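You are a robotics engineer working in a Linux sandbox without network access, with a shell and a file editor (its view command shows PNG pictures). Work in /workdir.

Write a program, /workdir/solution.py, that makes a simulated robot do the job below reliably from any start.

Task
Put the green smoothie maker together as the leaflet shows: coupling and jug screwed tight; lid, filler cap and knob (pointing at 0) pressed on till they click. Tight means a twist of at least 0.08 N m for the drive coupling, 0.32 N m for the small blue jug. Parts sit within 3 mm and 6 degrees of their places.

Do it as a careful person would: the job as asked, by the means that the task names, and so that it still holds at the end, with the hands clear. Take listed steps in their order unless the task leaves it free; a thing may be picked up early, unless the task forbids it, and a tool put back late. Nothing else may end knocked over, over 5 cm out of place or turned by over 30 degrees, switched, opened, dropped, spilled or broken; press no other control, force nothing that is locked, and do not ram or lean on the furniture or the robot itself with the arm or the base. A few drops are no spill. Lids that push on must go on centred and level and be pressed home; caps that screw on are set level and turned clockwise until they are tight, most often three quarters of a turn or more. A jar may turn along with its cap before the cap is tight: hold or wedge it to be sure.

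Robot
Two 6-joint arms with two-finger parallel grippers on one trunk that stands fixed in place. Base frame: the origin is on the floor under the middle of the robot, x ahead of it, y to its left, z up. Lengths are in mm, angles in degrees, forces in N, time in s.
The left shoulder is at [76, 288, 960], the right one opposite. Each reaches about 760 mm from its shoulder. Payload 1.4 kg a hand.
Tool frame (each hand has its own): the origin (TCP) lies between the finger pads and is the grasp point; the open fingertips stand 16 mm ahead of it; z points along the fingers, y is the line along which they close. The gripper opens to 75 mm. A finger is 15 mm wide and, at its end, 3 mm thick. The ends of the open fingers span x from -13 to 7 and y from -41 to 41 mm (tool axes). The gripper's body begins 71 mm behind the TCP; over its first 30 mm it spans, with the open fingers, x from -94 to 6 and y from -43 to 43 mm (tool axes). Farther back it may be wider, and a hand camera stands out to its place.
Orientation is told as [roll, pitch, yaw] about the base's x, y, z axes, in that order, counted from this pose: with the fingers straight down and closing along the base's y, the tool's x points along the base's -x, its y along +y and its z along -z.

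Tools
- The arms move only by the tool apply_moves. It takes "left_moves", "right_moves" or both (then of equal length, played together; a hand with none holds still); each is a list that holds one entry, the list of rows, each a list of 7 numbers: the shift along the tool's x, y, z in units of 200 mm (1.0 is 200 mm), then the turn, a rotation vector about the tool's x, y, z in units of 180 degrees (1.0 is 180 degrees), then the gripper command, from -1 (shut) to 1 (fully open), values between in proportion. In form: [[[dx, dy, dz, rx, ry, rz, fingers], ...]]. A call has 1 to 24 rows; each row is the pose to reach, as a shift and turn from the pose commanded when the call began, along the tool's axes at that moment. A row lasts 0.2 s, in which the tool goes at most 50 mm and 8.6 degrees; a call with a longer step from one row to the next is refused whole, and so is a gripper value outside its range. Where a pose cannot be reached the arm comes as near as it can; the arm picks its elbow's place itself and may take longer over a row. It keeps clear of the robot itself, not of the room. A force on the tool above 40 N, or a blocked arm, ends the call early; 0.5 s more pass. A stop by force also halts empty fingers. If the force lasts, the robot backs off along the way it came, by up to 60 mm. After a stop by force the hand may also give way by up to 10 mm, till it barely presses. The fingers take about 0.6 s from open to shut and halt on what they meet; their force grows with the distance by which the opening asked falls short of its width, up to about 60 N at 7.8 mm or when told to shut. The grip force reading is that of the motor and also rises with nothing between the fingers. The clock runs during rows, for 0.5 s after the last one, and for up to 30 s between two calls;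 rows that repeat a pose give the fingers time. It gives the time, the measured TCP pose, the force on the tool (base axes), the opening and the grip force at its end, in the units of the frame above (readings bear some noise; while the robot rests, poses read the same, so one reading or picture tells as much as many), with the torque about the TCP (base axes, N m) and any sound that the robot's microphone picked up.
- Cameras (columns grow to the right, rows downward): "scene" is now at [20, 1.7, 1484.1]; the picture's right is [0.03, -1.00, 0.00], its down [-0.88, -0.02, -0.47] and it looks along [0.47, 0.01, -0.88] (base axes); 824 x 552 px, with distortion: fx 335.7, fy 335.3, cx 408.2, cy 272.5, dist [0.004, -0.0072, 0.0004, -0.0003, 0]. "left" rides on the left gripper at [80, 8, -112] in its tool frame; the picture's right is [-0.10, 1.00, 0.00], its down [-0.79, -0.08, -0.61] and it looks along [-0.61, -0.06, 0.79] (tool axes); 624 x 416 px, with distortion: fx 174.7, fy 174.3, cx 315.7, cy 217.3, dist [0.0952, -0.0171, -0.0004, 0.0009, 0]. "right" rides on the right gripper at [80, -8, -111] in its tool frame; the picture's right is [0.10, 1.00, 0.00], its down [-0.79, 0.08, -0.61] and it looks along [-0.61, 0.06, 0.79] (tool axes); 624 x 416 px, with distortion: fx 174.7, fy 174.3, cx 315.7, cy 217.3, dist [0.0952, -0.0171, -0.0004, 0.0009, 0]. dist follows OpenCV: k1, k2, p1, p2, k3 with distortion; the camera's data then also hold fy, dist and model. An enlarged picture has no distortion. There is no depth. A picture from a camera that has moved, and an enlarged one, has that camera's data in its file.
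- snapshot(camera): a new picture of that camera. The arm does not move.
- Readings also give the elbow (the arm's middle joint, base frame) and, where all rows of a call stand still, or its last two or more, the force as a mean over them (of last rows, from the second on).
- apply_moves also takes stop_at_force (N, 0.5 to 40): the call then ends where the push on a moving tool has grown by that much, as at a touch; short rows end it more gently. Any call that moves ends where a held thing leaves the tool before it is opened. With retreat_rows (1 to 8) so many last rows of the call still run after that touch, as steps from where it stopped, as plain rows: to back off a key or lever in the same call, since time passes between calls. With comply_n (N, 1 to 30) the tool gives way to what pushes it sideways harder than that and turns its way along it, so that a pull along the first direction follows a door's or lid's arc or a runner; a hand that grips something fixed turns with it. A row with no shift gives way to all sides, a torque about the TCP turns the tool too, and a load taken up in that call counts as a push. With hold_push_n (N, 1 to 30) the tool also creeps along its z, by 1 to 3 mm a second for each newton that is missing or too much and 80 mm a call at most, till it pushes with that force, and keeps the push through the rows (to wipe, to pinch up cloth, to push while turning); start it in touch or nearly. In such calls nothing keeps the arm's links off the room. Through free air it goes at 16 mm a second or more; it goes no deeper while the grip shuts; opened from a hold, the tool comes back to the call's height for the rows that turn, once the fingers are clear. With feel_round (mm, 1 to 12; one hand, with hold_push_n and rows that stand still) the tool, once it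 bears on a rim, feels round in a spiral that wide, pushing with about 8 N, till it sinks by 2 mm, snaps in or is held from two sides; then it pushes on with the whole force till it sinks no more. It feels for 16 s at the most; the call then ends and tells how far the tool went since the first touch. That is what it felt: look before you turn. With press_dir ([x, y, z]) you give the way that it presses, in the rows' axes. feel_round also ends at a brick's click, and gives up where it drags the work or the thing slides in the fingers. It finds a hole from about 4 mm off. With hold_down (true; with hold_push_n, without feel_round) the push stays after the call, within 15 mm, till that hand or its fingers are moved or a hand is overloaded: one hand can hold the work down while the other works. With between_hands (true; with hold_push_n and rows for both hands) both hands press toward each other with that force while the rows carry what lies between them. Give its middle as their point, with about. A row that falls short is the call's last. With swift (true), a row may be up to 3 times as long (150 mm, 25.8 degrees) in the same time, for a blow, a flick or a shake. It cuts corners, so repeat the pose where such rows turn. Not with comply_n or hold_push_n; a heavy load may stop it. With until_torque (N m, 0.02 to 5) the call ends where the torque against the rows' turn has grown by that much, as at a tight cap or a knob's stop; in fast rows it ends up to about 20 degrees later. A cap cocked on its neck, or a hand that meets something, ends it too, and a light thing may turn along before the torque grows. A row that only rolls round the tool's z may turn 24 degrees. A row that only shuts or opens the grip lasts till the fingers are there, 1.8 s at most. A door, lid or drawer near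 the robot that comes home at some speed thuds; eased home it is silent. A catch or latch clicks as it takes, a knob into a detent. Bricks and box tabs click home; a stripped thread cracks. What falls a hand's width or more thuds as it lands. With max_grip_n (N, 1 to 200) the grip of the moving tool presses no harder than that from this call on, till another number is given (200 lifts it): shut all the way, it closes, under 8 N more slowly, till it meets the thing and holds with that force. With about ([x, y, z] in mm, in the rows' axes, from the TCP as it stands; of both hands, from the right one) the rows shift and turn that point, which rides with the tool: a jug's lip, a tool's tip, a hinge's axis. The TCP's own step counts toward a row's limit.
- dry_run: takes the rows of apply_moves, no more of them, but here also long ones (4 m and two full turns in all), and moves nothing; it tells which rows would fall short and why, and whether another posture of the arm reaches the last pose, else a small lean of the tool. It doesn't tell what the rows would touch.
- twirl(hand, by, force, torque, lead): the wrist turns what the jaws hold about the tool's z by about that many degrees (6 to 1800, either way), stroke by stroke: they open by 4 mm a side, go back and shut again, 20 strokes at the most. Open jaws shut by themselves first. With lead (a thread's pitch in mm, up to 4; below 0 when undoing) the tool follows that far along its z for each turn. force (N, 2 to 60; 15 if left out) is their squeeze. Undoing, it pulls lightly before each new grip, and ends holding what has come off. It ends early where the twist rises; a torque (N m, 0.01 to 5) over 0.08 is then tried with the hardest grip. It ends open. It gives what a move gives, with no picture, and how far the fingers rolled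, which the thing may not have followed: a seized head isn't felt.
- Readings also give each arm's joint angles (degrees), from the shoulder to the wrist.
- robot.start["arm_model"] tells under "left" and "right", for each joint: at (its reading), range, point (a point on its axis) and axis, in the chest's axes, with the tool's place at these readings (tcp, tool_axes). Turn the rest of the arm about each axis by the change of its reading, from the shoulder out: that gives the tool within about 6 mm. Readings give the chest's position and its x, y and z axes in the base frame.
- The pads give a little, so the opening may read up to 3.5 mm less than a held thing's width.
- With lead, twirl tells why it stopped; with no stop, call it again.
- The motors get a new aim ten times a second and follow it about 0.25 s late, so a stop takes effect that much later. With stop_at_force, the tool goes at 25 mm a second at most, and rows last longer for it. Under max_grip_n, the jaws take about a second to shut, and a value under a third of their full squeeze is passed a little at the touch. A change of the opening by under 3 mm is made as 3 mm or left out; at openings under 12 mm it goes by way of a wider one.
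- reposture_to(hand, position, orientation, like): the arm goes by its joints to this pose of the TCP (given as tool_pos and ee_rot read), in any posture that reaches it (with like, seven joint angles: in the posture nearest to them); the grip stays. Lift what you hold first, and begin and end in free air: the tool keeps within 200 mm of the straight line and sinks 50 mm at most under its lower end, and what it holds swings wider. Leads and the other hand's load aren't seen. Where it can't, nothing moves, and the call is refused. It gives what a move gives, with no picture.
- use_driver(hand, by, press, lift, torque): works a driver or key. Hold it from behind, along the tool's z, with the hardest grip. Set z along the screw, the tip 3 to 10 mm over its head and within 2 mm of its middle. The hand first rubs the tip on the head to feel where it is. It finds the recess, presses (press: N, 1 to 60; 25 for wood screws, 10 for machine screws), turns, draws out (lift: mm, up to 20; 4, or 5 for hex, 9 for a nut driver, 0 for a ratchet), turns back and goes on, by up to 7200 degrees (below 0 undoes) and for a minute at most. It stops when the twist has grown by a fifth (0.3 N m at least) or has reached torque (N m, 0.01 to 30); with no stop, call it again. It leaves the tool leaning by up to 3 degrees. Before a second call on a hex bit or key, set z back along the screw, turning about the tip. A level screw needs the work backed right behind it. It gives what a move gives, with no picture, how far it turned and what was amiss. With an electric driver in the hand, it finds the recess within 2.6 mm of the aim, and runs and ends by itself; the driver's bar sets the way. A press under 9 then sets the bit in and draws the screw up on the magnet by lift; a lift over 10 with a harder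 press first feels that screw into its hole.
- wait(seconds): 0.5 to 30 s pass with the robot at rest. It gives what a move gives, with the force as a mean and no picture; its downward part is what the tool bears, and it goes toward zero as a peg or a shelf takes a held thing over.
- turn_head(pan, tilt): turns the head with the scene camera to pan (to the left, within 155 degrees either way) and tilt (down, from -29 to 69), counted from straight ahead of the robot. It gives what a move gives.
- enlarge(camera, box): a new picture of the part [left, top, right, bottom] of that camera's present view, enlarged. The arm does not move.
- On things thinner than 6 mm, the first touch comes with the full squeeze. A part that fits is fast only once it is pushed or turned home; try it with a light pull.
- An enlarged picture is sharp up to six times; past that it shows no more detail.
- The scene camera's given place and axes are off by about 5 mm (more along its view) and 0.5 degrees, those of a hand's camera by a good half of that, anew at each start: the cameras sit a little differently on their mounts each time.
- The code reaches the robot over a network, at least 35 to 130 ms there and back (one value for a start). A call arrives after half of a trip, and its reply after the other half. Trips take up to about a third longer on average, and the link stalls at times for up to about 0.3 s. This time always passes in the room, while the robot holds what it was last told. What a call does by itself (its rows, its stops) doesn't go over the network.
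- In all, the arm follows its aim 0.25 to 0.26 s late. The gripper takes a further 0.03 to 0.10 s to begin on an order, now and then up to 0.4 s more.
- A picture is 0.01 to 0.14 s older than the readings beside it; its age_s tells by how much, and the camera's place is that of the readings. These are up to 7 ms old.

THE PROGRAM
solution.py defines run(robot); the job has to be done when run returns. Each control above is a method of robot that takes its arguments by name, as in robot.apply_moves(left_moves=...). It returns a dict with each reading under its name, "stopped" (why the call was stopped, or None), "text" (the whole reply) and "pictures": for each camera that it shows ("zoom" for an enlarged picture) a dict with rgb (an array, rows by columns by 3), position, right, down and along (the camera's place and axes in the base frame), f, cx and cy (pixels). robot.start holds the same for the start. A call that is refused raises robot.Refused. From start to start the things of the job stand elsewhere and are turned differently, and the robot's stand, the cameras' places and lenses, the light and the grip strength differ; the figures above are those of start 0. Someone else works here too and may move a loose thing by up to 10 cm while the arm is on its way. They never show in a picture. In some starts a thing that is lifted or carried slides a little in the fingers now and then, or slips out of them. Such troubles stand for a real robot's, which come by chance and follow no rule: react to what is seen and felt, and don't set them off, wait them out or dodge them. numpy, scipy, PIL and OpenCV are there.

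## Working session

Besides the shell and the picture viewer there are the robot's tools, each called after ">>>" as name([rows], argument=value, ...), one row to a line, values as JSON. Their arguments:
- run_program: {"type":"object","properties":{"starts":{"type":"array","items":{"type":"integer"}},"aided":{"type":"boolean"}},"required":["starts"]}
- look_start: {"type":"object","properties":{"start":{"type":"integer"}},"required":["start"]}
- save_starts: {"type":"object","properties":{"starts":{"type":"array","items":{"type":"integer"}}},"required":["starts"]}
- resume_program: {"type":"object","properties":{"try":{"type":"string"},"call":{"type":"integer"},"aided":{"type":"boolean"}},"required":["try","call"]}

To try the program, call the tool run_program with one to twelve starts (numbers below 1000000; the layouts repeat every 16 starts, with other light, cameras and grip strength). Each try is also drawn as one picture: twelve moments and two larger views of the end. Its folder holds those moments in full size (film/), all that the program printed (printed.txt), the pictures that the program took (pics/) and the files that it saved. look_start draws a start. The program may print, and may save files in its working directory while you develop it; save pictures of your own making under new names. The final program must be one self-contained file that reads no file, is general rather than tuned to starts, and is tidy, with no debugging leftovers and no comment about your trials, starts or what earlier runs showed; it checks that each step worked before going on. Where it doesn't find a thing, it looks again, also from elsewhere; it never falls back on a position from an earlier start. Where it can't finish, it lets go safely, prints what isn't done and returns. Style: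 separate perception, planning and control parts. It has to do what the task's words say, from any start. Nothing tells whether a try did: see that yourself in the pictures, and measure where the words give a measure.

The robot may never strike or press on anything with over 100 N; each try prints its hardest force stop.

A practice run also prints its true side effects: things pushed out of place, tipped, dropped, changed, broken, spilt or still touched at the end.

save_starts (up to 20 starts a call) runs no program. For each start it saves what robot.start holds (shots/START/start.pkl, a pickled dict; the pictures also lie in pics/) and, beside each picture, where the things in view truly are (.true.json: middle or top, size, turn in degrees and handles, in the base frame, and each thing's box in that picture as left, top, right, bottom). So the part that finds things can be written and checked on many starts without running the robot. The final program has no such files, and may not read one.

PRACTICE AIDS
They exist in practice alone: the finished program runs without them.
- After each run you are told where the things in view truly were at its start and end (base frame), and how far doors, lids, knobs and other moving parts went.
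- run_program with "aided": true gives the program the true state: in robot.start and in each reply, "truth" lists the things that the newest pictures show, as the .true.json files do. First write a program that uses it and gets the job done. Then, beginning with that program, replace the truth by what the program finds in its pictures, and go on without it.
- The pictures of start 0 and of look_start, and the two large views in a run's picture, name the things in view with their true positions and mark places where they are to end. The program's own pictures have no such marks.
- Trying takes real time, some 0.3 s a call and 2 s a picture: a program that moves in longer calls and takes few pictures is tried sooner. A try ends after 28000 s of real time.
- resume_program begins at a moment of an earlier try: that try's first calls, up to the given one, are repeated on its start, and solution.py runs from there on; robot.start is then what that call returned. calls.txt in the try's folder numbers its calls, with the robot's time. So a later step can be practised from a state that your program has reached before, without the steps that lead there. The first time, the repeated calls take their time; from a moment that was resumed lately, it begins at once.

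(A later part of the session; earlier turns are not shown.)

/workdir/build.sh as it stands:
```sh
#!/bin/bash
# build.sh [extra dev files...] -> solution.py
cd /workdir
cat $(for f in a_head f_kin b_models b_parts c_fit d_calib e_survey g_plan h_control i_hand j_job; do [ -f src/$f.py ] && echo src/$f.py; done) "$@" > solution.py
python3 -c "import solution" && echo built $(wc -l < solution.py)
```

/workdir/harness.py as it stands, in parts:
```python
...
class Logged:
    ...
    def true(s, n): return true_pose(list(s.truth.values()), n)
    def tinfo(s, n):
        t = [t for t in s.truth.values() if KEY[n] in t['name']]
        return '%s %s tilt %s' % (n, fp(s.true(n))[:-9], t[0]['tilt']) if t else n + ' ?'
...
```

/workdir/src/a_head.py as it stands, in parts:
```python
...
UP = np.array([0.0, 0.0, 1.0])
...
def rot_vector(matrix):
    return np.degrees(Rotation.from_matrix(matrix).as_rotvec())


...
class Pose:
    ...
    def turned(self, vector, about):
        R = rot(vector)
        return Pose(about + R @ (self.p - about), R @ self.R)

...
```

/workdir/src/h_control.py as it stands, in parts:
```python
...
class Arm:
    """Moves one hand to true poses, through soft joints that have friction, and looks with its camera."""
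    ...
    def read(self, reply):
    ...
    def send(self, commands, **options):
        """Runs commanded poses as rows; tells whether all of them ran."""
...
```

```bash
cd /workdir && grep -E "^turn|^stroke|^DONE|^examine" runs/019_start10/log.txt | cut -c1-130 | grep -B9 -A1 -E "^examine (coupling|jug)" | tail -90
```

```text
turn 70 hand -69.5 T 0.04 [ 0.1  1.  -1. ] 01.   2. 833.] yaw -5.0 tilt 0 base -176
turn 77 hand -77.0 T 0.03 [ 0.3  1.1 -1.8] 1.   2. 833.] yaw -13.0 tilt 0 base -176
turn 84 hand -83.8 T 0.09 [ 0.2  0.9 -2. ] 1.   2. 833.] yaw -20.0 tilt 0 base -176
turn 91 hand -90.7 T 0.04 [ 0.5  1.1 -1.8] 1.   2. 833.] yaw -27.0 tilt 0 base -176
turn 98 hand -98.1 T 0.01 [ 0.5  1.  -2. ] 1.   2. 833.] yaw -35.0 tilt 0 base -176
turn 105 hand -104.9 T 0.06 [ 0.8  0.9 -1.9] 1.   2. 833.] yaw -42.0 tilt 0 base -176
turn 112 hand -112.0 T 0.06 [ 0.9  0.9 -2.3] 1.   2. 833.] yaw -49.0 tilt 0 base -176
turn 119 hand -119.0 T 0.02 [ 0.7  0.8 -2.2] 1.   2. 833.] yaw -56.0 tilt 0 base -176
turn 120 hand -120.1 T 0.05 [ 0.9  0.8 -2. ] 1.   2. 833.] yaw -58.0 tilt 0 base -176
examine coupling [0.1 0.  1.1] yaw 115.7 tilt 0.2 coupling [501.   2. 833.] yaw -58.0 tilt 0 base [500.4   1.5 740. ] yaw -176.0 t
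stroke plan coupling (np.float64(171.904420479147), (np.int64(30), np.int64(30), 0))
--
turn 70 hand -69.9 T 0.04 [-0.2  0.6 -1.1] .   2. 833.] yaw -127.0 tilt 0 base -176
turn 77 hand -76.9 T 0.02 [-0.3  0.8 -2.1] .   2. 833.] yaw -134.0 tilt 0 base -176
turn 84 hand -83.6 T 0.05 [-0.1  0.8 -2.2] .   2. 833.] yaw -141.0 tilt 0 base -176
turn 91 hand -90.6 T 0.05 [-0.2  0.4 -2.1] .   2. 833.] yaw -147.0 tilt 0 base -176
turn 98 hand -97.8 T 0.02 [-0.   0.4 -2.2] .   2. 833.] yaw -155.0 tilt 0 base -176
turn 105 hand -104.6 T 0.04 [ 0.5  0.5 -1.9] .   2. 833.] yaw -161.0 tilt 0 base -176
turn 112 hand -111.8 T 0.01 [ 0.5  0.5 -2.3] .   2. 833.] yaw -168.0 tilt 0 base -176
turn 119 hand -118.6 T 0.04 [ 0.4  0.5 -2.6] .   2. 833.] yaw -175.0 tilt 0 base -176
turn 120 hand -120.1 T 0.04 [ 0.6  0.5 -2.5] .   2. 833.] yaw -177.0 tilt 0 base -176
examine coupling [-0.2 -0.2  0.5] yaw -4.4 tilt 0.3 coupling [501.   2. 833.] yaw -177.0 tilt 0 base [500.4   1.5 740. ] yaw -176.
stroke plan coupling (np.float64(170.36310175255403), (np.int64(20), np.int64(30), 0))
--
turn 70 hand -70.0 T 0.05 [-1.4 -2.8 -1.5] 1.   2. 833.] yaw 113.0 tilt 0 base -176
turn 77 hand -77.4 T 0.07 [-1.7 -2.6 -1.8] 1.   2. 833.] yaw 106.0 tilt 0 base -176
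turn 84 hand -84.1 T 0.04 [-1.7 -2.8 -2. ] 01.   2. 833.] yaw 99.0 tilt 0 base -176
turn 91 hand -91.3 T -0.04 [-2.  -2.8 -1.9] 01.   2. 833.] yaw 92.0 tilt 0 base -176
turn 98 hand -98.1 T 0.03 [-2.2 -2.9 -1.9] 01.   2. 833.] yaw 85.0 tilt 0 base -176
turn 105 hand -104.7 T 0.08 [-2.2 -3.  -2.1] 01.   2. 833.] yaw 78.0 tilt 0 base -176
turn 112 hand -112.2 T 0.07 [-2.2 -3.  -2.3] 01.   2. 833.] yaw 71.0 tilt 0 base -176
turn 119 hand -118.9 T 0.02 [-2.3 -3.3 -2. ] 01.   2. 833.] yaw 64.0 tilt 0 base -176
turn 120 hand -120.2 T 0.04 [-2.3 -3.2 -2.1] 01.   2. 833.] yaw 63.0 tilt 0 base -176
examine coupling [-0.3 -0.4  0.8] yaw -124.6 tilt 0.1 coupling [501.   2. 833.] yaw 63.0 tilt 0 base [500.4   2.5 740. ] yaw -176.
stroke plan coupling (np.float64(171.1348190786058), (np.int64(30), np.int64(30), 0))
--
turn 77 hand -76.5 T 0.06 [-0.3  0.2 -1.6] 1.   2. 832.] yaw -15.0 tilt 0 base -176
turn 84 hand -83.8 T 0.05 [-0.2  0.4 -1.5] 1.   2. 832.] yaw -23.0 tilt 0 base -176
turn 91 hand -90.7 T 0.04 [-0.2  0.4 -1.7] 1.   2. 832.] yaw -30.0 tilt 0 base -176
turn 98 hand -97.8 T 0.07 [-0.2  0.5 -1.7] 1.   2. 832.] yaw -37.0 tilt 0 base -176
turn 105 hand -104.4 T 0.12 [-0.1  0.5 -1.7] 1.   2. 832.] yaw -44.0 tilt 0 base -176
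turn 108 hand -107.3 T 0.11 [-0.1  0.3 -1.8] 1.   2. 832.] yaw -46.0 tilt 0 base -176
turn 115 hand -114.5 T 0.12 [-0.   0.3 -1.8] 1.   2. 832.] yaw -54.0 tilt 0 base -176
turn 118 hand -117.4 T 0.18 [-0.1  0.2 -2. ] 1.   2. 832.] yaw -57.0 tilt 0 base -176
turn 120 hand -119.5 T 0.17 [-0.1  0.2 -1.9] 1.   2. 832.] yaw -59.0 tilt 0 base -176
examine coupling [-0.1 -0.1  0.2] yaw 116.0 tilt 0.2 coupling [501.   2. 832.] yaw -59.0 tilt 0 base [500.4   2.5 740. ] yaw -176.
stroke plan coupling (np.float64(169.5170582947617), (np.int64(25), np.int64(30), 0))
turn 7 hand -5.7 T 0.19 [ 1.   0.8 -0.4] 1.   2. 832.] yaw -60.0 tilt 0 base -176
turn 10 hand -8.8 T 0.16 [ 1.6  0.9 -0.6] 1.   2. 832.] yaw -60.0 tilt 0 base -176
turn 13 hand -12.0 T 0.12 [ 1.4  0.6 -0.6] 1.   2. 832.] yaw -60.0 tilt 0 base -176
turn 16 hand -15.1 T 0.05 [ 1.   0.7 -0.7] 1.   2. 832.] yaw -60.0 tilt 0 base -176
turn 23 hand -20.9 T 0.41 [-0.1  0.5 -1. ] 1.   2. 832.] yaw -61.0 tilt 0 base -176
examine coupling [ 0.3 -0.1  0.3] yaw 95.1 tilt 0.2 coupling [501.   2. 832.] yaw -60.0 tilt 0 base [500.4   2.5 740. ] yaw -176.0
DONE coupling
--
turn 10 hand -9.9 T 0.23 [-0.5 -1.6  0.1]    3.7 857. ] yaw -33.0 tilt 1 base -176
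turn 21 hand -20.3 T 0.27 [-0.4 -1.9 -0.1]    3.7 858. ] yaw -43.0 tilt 1 base -176
turn 32 hand -30.7 T 0.23 [-0.6 -2.3 -0.3]    3.2 858. ] yaw -53.0 tilt 1 base -176
turn 42 hand -41.2 T 0.12 [-0.7 -2.8 -0.7]    3.3 858. ] yaw -64.0 tilt 1 base -176
turn 52 hand -51.9 T -0.03 [-0.8 -2.8 -1.2]    2.8 858. ] yaw -75.0 tilt 1 base -176
turn 63 hand -62.4 T 0.00 [-0.7 -3.8 -1.6]    3.4 858. ] yaw -85.0 tilt 1 base -176
turn 74 hand -73.3 T 0.00 [-1.2 -3.  -1.6]    3.4 858. ] yaw -96.0 tilt 1 base -176
turn 84 hand -83.5 T 0.06 [-1.3 -3.3 -1.8]   2.7 858. ] yaw -106.0 tilt 1 base -176
turn 90 hand -89.3 T 0.06 [-1.4 -3.2 -1.7]   2.9 858. ] yaw -112.0 tilt 1 base -176
examine jug [-0.1 -0.8  3.9] yaw 155.7 tilt 0.5 jug [501.1   2.9 858. ] yaw -112.0 tilt 0 base [500.4   2.5 740. ] yaw -176.0 tilt
stroke plan jug (np.float64(147.5986184449909), (np.int64(100), np.int64(50), 1))
--
turn 21 hand -20.7 T 0.06 [-1.8  0.3 -0.1]   2.5 857. ] yaw -134.0 tilt 1 base -176
turn 32 hand -31.1 T 0.03 [-1.6  0.7 -0.4]   2.6 857. ] yaw -144.0 tilt 0 base -176
turn 42 hand -41.3 T 0.05 [-1.3  0.6 -0.1]   3.4 857. ] yaw -154.0 tilt 1 base -176
turn 52 hand -52.0 T 0.16 [-1.3  0.4 -1.2]   3.6 857. ] yaw -165.0 tilt 1 base -176
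turn 63 hand -62.3 T 0.14 [-1.1 -0.2 -1. ]   2.9 856. ] yaw -175.0 tilt 1 base -176
turn 74 hand -73.2 T 0.28 [-0.7  0.3 -1.1]    2.8 857. ] yaw 174.0 tilt 1 base -176
turn 84 hand -83.7 T 0.20 [ 0.1  0.3 -1.2]    3.1 856. ] yaw 164.0 tilt 1 base -176
turn 94 hand -94.2 T 0.17 [ 0.7  0.5 -1.2]    3.2 856. ] yaw 153.0 tilt 1 base -176
turn 105 hand -104.8 T 0.15 [ 1.2  0.3 -1.5]    3.1 856. ] yaw 143.0 tilt 1 base -176
examine jug [-2.8 -1.7  4.5] yaw 49.3 tilt 0.5 jug [501.2   1.1 857. ] yaw 143.0 tilt 0 base [500.4   2.5 740. ] yaw -176.0 tilt 0
stroke plan jug (np.float64(149.61242235494055), (np.int64(100), np.int64(50), 1))
--
turn 32 hand -30.9 T -0.00 [-2.1  1.4 -0. ]   -0.4 856. ] yaw 108.0 tilt 1 base -176
turn 42 hand -41.3 T -0.00 [-2.4  1.6 -0.1]     0.7 856. ] yaw 98.0 tilt 1 base -176
turn 52 hand -51.3 T 0.32 [-2.3  0.7 -1. ] 2   0.5 856. ] yaw 88.0 tilt 1 base -176
turn 56 hand -54.0 T 0.40 [-2.2  0.7 -1.3] 5   1.6 856. ] yaw 86.0 tilt 1 base -176
turn 58 hand -56.8 T 0.52 [-3.   1.5 -1.1] 4   1.7 855. ] yaw 83.0 tilt 1 base -176
turn 62 hand -59.3 T 0.47 [-3.   1.6 -1.2] 6   1.8 855. ] yaw 81.0 tilt 1 base -176
turn 64 hand -61.9 T 0.53 [-3.5  1.9 -1.1] 5   3.  855. ] yaw 78.0 tilt 2 base -176
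turn 68 hand -64.5 T 0.53 [-4.3  2.5 -1.3] 8   3.1 854. ] yaw 76.0 tilt 2 base -176
turn 70 hand -67.3 T 0.60 [-4.2  2.9 -1.3] 7   3.4 854. ] yaw 73.0 tilt 2 base -176
examine jug [-0.4 -3.   3.1] yaw -20.9 tilt 0.7 jug [501.1   1.3 856. ] yaw 74.0 tilt 0 base [500.4   2.5 740. ] yaw -176.0 tilt 0
DONE jug
```

```bash
cd /workdir && grep -n -B3 -A3 -E "^turn 23 hand -20.9|^turn 70 hand -67.3" runs/019_start10/log.txt | cut -c1-220; grep "^cal" runs/019_start10/log.txt | tail -12 | cut -c1-150; ls runs/019_start10; tail -3 runs/019_start10/calls.txt
```

```text
486-turn 16 hand -15.1 T 0.05 [ 1.   0.7 -0.7] 1.   2. 832.] yaw -60.0 tilt 0 base -176
487-  #326 t380.6 apply  l rows 3 p[496.3  -1.1 857. ] F[ 1.6 -1.4  3.4] T[0.02, -0.01, 0.4] w27.2/25 
488-  #327 t381.8 apply  l rows 3 p[496.3  -1.  856.9] F[ 1.2 -1.6  2. ] T[0.1, -0.06, 0.41] w27.2/29 
489:turn 23 hand -20.9 T 0.41 [-0.1  0.5 -1. ] 1.   2. 832.] yaw -61.0 tilt 0 base -176
490-  #328 t382.7 apply  l rows 1 p[495.4  -2.7 857.6] F[ 1.9 -1.2 -0.1] T[0.04, -0.03, 0.1] w27.0/29 
491-  #329 t383.6 apply  l rows 1 p[494.6  -1.8 856.9] F[-1.4  1.2 -0.1] T[0.03, -0.03, 0.03] w46.1/0 
492-  #330 t384.8 apply  l rows 3 p[495.3  -1.2 876. ] F[-0.6 -0.1 -0.4] T[0.0, -0.03, 0.01] w46.1/0 
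--
794-turn 68 hand -64.5 T 0.53 [-4.3  2.5 -1.3] 8   3.1 854. ] yaw 76.0 tilt 2 base -176
795-  #595 t646.5 apply  r rows 2 p[ 464.9   50.7 1006.9] F[-1.6 -2.   1.2] T[0.07, -0.02, 0.59] w4.4/58 
796-  #596 t647.7 apply  r rows 3 p[ 464.9   50.8 1007.1] F[-1.2 -0.9  0.6] T[0.01, -0.01, 0.51] w4.4/58 
797:turn 70 hand -67.3 T 0.60 [-4.2  2.9 -1.3] 7   3.4 854. ] yaw 73.0 tilt 2 base -176
798-  #597 t648.5 apply  r rows 1 p[ 465.7   50.6 1008. ] F[-0.4 -0.3 -0.4] T[0.02, 0.02, 0.15] w4.4/58 
799-  #598 t649.5 apply  r rows 1 p[ 465.9   50.4 1008. ] F[ 0.3 -0.1 -0.5] T[-0.01, 0.0, 0.02] w40.4/0 
800-  #599 t650.9 apply  r rows 4 p[ 465.2   50.2 1039.1] F[-0.7 -1.  -0.8] T[0.05, 0.01, 0.04] w40.4/0 
cal [-0.1  0.2  0.2  0.9  3.   2.4 -0.   0.   0.   0.1] [544.   -2.3 740. ] yaw -173.4 tilt 0.0 [0.2]
cal [-0.1 -0.1  1.   0.4  2.1  4.  -0.  -0.   0.   0.4] [543.3  -3.3 740. ] yaw -175.3 tilt 0.0 [0.6 0.8]
cal [-0.   0.6  0.6  0.2  2.   4.1 -0.1 -0.1  0.   0.5] [543.6  -4.2 740. ] yaw -175.4 tilt 0.0 [0.7 0.9 0.7]
cal [-0.1  0.8  0.3  0.5  2.1  3.9 -0.1 -0.2  0.1  0.8] [543.6  -3.9 740. ] yaw -175.2 tilt 0.0 [0.9 1.2 0.6 0.7]
cal [-0.1  0.6  0.4  0.6  2.2  3.8 -0.1 -0.3  0.1  0.7] [543.7  -3.4 740. ] yaw -175.2 tilt 0.0 [0.8 1.6 0.5 0.8 2.2]
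cal [-0.2  0.6  0.4  0.6  2.1  3.8 -0.1 -0.3  0.1  0.6] [504.5   0.  740. ] yaw -175.7 tilt 0.0 [0.9 1.7 0.6 1.  2.  1.5]
cal [-0.1  0.7  0.3  0.6  2.1  3.8 -0.1 -0.2  0.1  0.6] [504.   -0.7 740. ] yaw -175.7 tilt 0.0 [0.8 1.7 0.5 0.9 2.3 1.7 1. ]
cal [-0.1  0.4  0.1  0.6 -0.1  0.4 -0.   0.   0.   0.8] [503.3   5.5 740. ] yaw -174.3 tilt 0.0 [0.3]
cal [-0.   0.6  1.  -0.7 -1.2  2.3  0.   0.   0.   0.8] [505.9   4.5 740. ] yaw -176.3 tilt 0.0 [1.1 1. ]
cal [-0.   0.2  1.3 -0.4 -1.   2.4  0.1 -0.1  0.   1.3] [505.4   3.3 740. ] yaw -176.4 tilt 0.0 [1.1 1.  0.4]
cal [-0.   0.7  1.1 -0.6 -0.9  2.3  0.2 -0.2  0.1  1.2] [505.4   3.9 740. ] yaw -176.4 tilt 0.0 [0.9 1.3 0.8 1. ]
cal [-0.   0.5  0.7  0.1 -0.8  2.1  0.1 -0.2  0.   1. ] [504.6   3.6 740. ] yaw -176.2 tilt 0.0 [1.2 1.7 0.9 1.  1.2]
calls.txt
dbg
film
film.png
log.txt
pics
printed.txt
solution.py
736 766.2 s enlarge
737 771.8 s apply_moves
738 773.7 s apply_moves
```

```bash
cd /workdir && cat > exp8.py <<'EOF'

def run(robot):
    rb = Logged(robot); st = robot.start
    side = 'left' if st['left_grip_width'] < 35 and st['left_gripper_force'] > 10 else 'right'
    name = 'coupling' if side == 'left' else 'jug'
    arm = Arm.__new__(Arm); arm.robot, arm.name, arm.snaps = rb, side, 0; arm.read(st); arm.command = arm.reading; arm.opening = 0
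    r = rb.snapshot(camera=side); rb.snapshot(camera='scene')
    axis = arm.reading.p + ([0, 0, 0] if name == 'coupling' else [501.5 - 464.9, 1.5 - 50.8, 0] * np.array(1.0) * 54 / 61)
    arm.send([arm.command] * 3, max_grip_n=200)
    start = arm.command; r0 = arm.reading
    def tell(a):
        T = arm.torque[2] + np.cross(arm.reading.p - axis, arm.force)[2] / 1000
        print('%d hand %.1f T %.2f F %s w %.1f' % (a, rot_vector(arm.reading.R @ r0.R.T)[2], T, arm.force, arm.width), rb.tinfo(name)[len(name):], 'base %.0f' % rb.true('base').yaw, arm.stopped[:30])
    top = 0
    for a in range(0, 46, 3):
        arm.send([start.turned(-a * UP, axis)] * 2); tell(a); top = a
        if arm.torque[2] > 1.6: break
    for a in range(top, -25, -4):
        arm.send([start.turned(-a * UP, axis)] * 2); tell(a)
EOF
./build.sh harness.py exp8.py
```

```text
built 2017
```

>>> resume_program(try="019_start10", call=327, aided=true)

```text
start 10: the program ran to its end; ended at 417 s after 37 calls; force stops 0; side effects: mini coupling is still touched; picture: runs/022_start10/film.png
truly, at the start (base frame, mm): green motor base middle [505.0, -4.0, 792.0], turned -85.0 degrees; jug foot middle [559.0, 310.0, 760.0], turned -172.0 degrees; sealing ring middle [528.0, 180.0, 754.0], turned -90.0 degrees; speed knob middle [421.0, 314.0, 753.0], turned -131.0 degrees; drive coupling middle [433.0, 180.0, 750.0], turned -90.0 degrees; small blue jug middle [568.0, -336.0, 819.0], turned 93.0 degrees; small black lid middle [472.0, -205.0, 759.0], turned -87.0 degrees; yellow filler cap middle [454.0, -369.0, 758.0], turned -87.0 degrees; baking tray middle [488.0, 240.0, 746.0], turned -90.0 degrees; baking tray middle [520.0, -281.0, 746.0], turned -87.0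 degrees
truly, at the end (base frame, mm): green motor base middle [469.0, 32.0, 792.0], turned -126.0 degrees; jug foot middle [572.0, 334.0, 760.0], turned -176.0 degrees; sealing ring middle [533.0, 208.0, 754.0], turned -94.0 degrees; speed knob middle [422.0, 66.0, 783.0], turned -129.0 degrees; drive coupling middle [498.0, 10.0, 838.0], turned -40.0 degrees; small blue jug middle [568.0, -336.0, 819.0], turned 93.0 degrees; small black lid middle [472.0, -205.0, 759.0], turned -87.0 degrees; yellow filler cap middle [454.0, -369.0, 758.0], turned -87.0 degrees; baking tray middle [497.0, 271.0, 746.0], turned -94.0 degrees; baking tray middle [520.0, -281.0, 746.0], turned -87.0 degrees; leaflet middle [754.0, 261.0, 873.0], turned -83.0 degrees
75.0 tilt 0 base 169 
21 hand -18.9 T 0.75 F [ 0.1 -1.7  3.4] w 27.0  [501.   4. 832.] yaw -78.0 tilt 0 base 167 
24 hand -21.7 T 0.77 F [ 0.9 -1.6  2.6] w 27.0  [501.   5. 832.] yaw -81.0 tilt 0 base 164 
27 hand -24.5 T 0.76 F [ 0.5 -0.2  2.3] w 27.0  [501.   5. 832.] yaw -84.0 tilt 0 base 161 
30 hand -27.3 T 0.96 F [-1.1 -2.1  2.8] w 27.0  [500.   6. 832.] yaw -86.0 tilt 0 base 158 
33 hand -30.3 T 0.91 F [-1.9 -1.4  2.5] w 27.0  [500.   6. 832.] yaw -89.0 tilt 0 base 156 
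36 hand -33.3 T 0.90 F [-2.7  0.5  2.6] w 27.0  [499.   7. 832.] yaw -92.0 tilt 0 base 153 
39 hand -36.7 T 0.75 F [-3.   1.5  2. ] w 27.0  [499.   8. 832.] yaw -95.0 tilt 0 base 149 
42 hand -40.2 T 0.60 F [-2.9  1.5 -0.2] w 27.0  [498.  10. 832.] yaw -99.0 tilt 0 base 146 
45 hand -42.5 T 0.76 F [-1.9  1.   1.8] w 27.0  [498.  10. 832.] yaw -101.0 tilt 0 base 144 
45 hand -42.9 T 0.78 F [-2.3  1.1  0.7] w 27.0  [498.  10. 832.] yaw -101.0 tilt 0 base 144 
41 hand -42.7 T 0.10 F [-1.9  0.8  1.1] w 27.0  [498.  10. 832.] yaw -101.0 tilt 0 base 144 
37 hand -40.4 T -0.10 F [-1.2  1.6  2.4] w 27.0  [498.  10. 832.] yaw -99.0 tilt 0 base 144 
33 hand -36.4 T -0.14 F [1.2 0.7 3.7] w 27.0  [498.  10. 832.] yaw -95.0 tilt 0 base 144 
29 hand -32.1 T -0.09 F [0.6 0.4 3.2] w 27.0  [498.  10. 832.] yaw -91.0 tilt 0 base 144 
25 hand -28.2 T -0.07 F [0.9 0.  2.2] w 27.0  [498.  10. 832.] yaw -87.0 tilt 0 base 144 
21 hand -24.1 T -0.06 F [0.1 0.  1.9] w 27.0  [498.  10. 832.] yaw -83.0 tilt 0 base 144 
17 hand -20.2 T -0.03 F [-0.3  1.3  2. ] w 27.0  [498.  10. 832.] yaw -80.0 tilt 0 base 144 
13 hand -15.9 T -0.05 F [-0.9  2.5  0.3] w 27.0  [498.  10. 832.] yaw -76.0 tilt 0 base 144 
9 hand -11.1 T -0.01 F [-1.2  3.1  1.1] w 26.9  [498.  10. 832.] yaw -71.0 tilt 0 base 144 
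5 hand -7.3 T -0.08 F [ 0.2  2.2 -0.1] w 26.9  [498.  10. 832.] yaw -67.0 tilt 0 base 144 
1 hand -3.5 T 0.02 F [-1.1  2.2  0.7] w 26.9  [498.  10. 832.] yaw -64.0 tilt 0 base 144 
-3 hand 0.4 T -0.01 F [-0.2  1.8 -0.5] w 26.9  [498.  10. 832.] yaw -60.0 tilt 0 base 144 
-7 hand 4.7 T 0.00 F [-1.6  2.1 -0.1] w 26.9  [498.  10. 832.] yaw -56.0 tilt 0 base 144 
-11 hand 8.4 T -0.04 F [-1.4  2.   0.3] w 26.9  [498.  10. 832.] yaw -52.0 tilt 0 base 144 
-15 hand 13.2 T 0.01 F [-1.6  3.4  0.8] w 26.9  [498.  10. 832.] yaw -47.0 tilt 0 base 144 
-19 hand 16.7 T -0.04 F [ 0.9  1.  -0.1] w 26.9  [498.  10. 832.] yaw -44.0 tilt 0 base 144 
-23 hand 20.8 T -0.00 F [-0.4  1.9 -0.2] w 26.9  [498.  10. 832.] yaw -40.0 tilt 0 base 144
```

```bash
cd /workdir && head -8 runs/022_start10/printed.txt; sed -i 's/range(0, 46, 3)/range(0, 31, 3)/; s/range(top, -25, -4)/range(top, -45, -6)/' exp8.py && ./build.sh harness.py exp8.py
```

```text
0 hand 0.0 T 0.35 F [ 0.8 -2.8  1.8] w 26.9  [501.   2. 832.] yaw -61.0 tilt 0 base -176 
3 hand -1.8 T 0.55 F [ 0.3 -2.   4.1] w 26.9  [501.   2. 832.] yaw -62.0 tilt 0 base -177 
6 hand -4.2 T 0.67 F [ 0.8 -2.6  2.6] w 27.0  [501.   3. 832.] yaw -64.0 tilt 0 base -179 
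9 hand -7.2 T 0.69 F [ 1.4 -1.8  3.7] w 27.0  [500.   3. 832.] yaw -67.0 tilt 0 base 178 
12 hand -10.1 T 0.61 F [ 0.9 -1.2  2. ] w 27.0  [500.   3. 832.] yaw -70.0 tilt 0 base 175 
15 hand -13.1 T 0.69 F [ 0.5 -0.9  3.3] w 27.0  [501.   4. 832.] yaw -73.0 tilt 0 base 172 
18 hand -15.9 T 0.69 F [ 0.7 -1.1  4.1] w 27.0  [501.   4. 832.] yaw -75.0 tilt 0 base 169 
21 hand -18.9 T 0.75 F [ 0.1 -1.7  3.4] w 27.0  [501.   4. 832.] yaw -78.0 tilt 0 base 167 
built 2017
```

>>> resume_program(try="019_start10", call=596, aided=true)

```text
start 10: the program ran to its end; ended at 674 s after 27 calls; force stops 0; side effects: mini jug is still touched; picture: runs/023_start10/film.png
truly, at the start (base frame, mm): green motor base middle [505.0, -4.0, 792.0], turned -85.0 degrees; jug foot middle [559.0, 310.0, 760.0], turned -172.0 degrees; sealing ring middle [528.0, 180.0, 754.0], turned -90.0 degrees; speed knob middle [421.0, 314.0, 753.0], turned -131.0 degrees; drive coupling middle [433.0, 180.0, 750.0], turned -90.0 degrees; small blue jug middle [568.0, -336.0, 819.0], turned 93.0 degrees; small black lid middle [472.0, -205.0, 759.0], turned -87.0 degrees; yellow filler cap middle [454.0, -369.0, 758.0], turned -87.0 degrees; baking tray middle [488.0, 240.0, 746.0], turned -90.0 degrees; baking tray middle [520.0, -281.0, 746.0], turned -87.0 degrees
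truly, at the end (base frame, mm): green motor base middle [459.0, 14.0, 792.0], turned -106.0 degrees; jug foot middle [493.0, 4.0, 848.0], turned 75.0 degrees; sealing ring middle [493.0, 4.0, 854.0], turned -136.0 degrees; speed knob middle [403.0, 31.0, 783.0], turned -108.0 degrees; drive coupling middle [493.0, 5.0, 838.0], turned -81.0 degrees; small blue jug middle [484.0, 23.0, 933.0], turned -64.0 degrees; small black lid middle [472.0, -205.0, 759.0], turned -87.0 degrees; yellow filler cap middle [454.0, -369.0, 758.0], turned -87.0 degrees; baking tray middle [489.0, 240.0, 746.0], turned -90.0 degrees; baking tray middle [520.0, -281.0, 746.0], turned -87.0 degrees; leaflet middle [754.0, 261.0, 873.0], turned -83.0 degrees
0 hand 0.0 T 0.66 F [-0.4 -2.4  0.8] w 4.2  [499.5   3.  855. ] yaw 78.0 tilt 1 base -176 
3 hand -2.8 T 0.67 F [ 0.2 -2.4  2.4] w 4.2  [498.4   3.2 855. ] yaw 75.0 tilt 2 base -176 
6 hand -6.0 T 0.68 F [ 1.  -1.  -0.6] w 4.2  [499.4   3.6 855. ] yaw 72.0 tilt 1 base -176 
9 hand -8.5 T 0.84 F [-0.7 -2.5  0.5] w 4.2  [499.3   3.9 854. ] yaw 69.0 tilt 2 base -177 
12 hand -11.1 T 0.76 F [ 0.5 -2.   0.4] w 4.2  [497.6   5.2 854. ] yaw 67.0 tilt 2 base -179 
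15 hand -13.8 T 0.97 F [-1.1 -2.3  0.3] w 4.2  [496.9   5.5 853. ] yaw 65.0 tilt 2 base 178 
18 hand -16.5 T 0.96 F [-0.5 -1.5  0.7] w 4.2  [496.9   6.  853. ] yaw 62.0 tilt 2 base 176 
21 hand -19.6 T 0.92 F [-1.  -0.7  1.1] w 4.2  [495.9   6.6 853. ] yaw 59.0 tilt 3 base 173 
24 hand -22.5 T 1.02 F [-1.7 -2.8  1.2] w 4.3  [495.    8.2 853. ] yaw 56.0 tilt 3 base 170 
27 hand -25.1 T 1.01 F [-1.3 -2.8  1.6] w 4.3  [495.4   8.6 853. ] yaw 54.0 tilt 3 base 167 
30 hand -28.5 T 0.95 F [-0.4 -0.3  1.6] w 4.3  [494.2   8.5 853. ] yaw 50.0 tilt 3 base 164 
30 hand -28.5 T 0.96 F [-0.6 -1.1  2.6] w 4.3  [494.2   8.5 853. ] yaw 50.0 tilt 3 base 164 
24 hand -26.7 T 0.01 F [-0.7  1.4  5.8] w 4.2  [493.5   7.3 854. ] yaw 51.0 tilt 2 base 164 
18 hand -23.5 T -0.60 F [-0.6  1.5  6.1] w 4.2  [492.4   4.6 856. ] yaw 54.0 tilt 1 base 164 
12 hand -17.9 T -0.76 F [0.  3.2 6.9] w 4.2  [492.9   4.6 856. ] yaw 59.0 tilt 1 base 164 
6 hand -11.7 T -0.57 F [-1.   1.7  5.7] w 4.2  [492.9   4.5 856. ] yaw 65.0 tilt 0 base 164 
0 hand -5.3 T -0.38 F [-0.5  1.6  4.9] w 4.2  [492.4   4.6 856. ] yaw 72.0 tilt 0 base 164 
-6 hand 1.7 T -0.19 F [-0.3  1.   5.9] w 4.2  [492.9   4.9 856. ] yaw 79.0 tilt 0 base 164 
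-12 hand 7.6 T -0.17 F [-0.4 -0.1  5.2] w 4.2  [493.1   4.6 857. ] yaw 85.0 tilt 0 base 164 
-18 hand 13.7 T -0.14 F [-1.5  0.5  5.5] w 4.2  [493.4   4.5 856. ] yaw 91.0 tilt 0 base 164 
-24 hand 20.2 T -0.16 F [-2.3  0.3  5.5] w 4.2  [494.    4.7 857. ] yaw 98.0 tilt 0 base 164 
-30 hand 26.0 T -0.16 F [-1.3 -0.3  6. ] w 4.2  [492.8   4.1 857. ] yaw 103.0 tilt 0 base 164 
-36 hand 32.5 T -0.05 F [-2.4 -0.6  4.5] w 4.2  [493.4   3.8 856. ] yaw 110.0 tilt 1 base 164 
-42 hand 38.3 T -0.12 F [-0.9  0.4  2.9] w 4.2  [493.4   3.7 856. ] yaw 116.0 tilt 1 base 164
```

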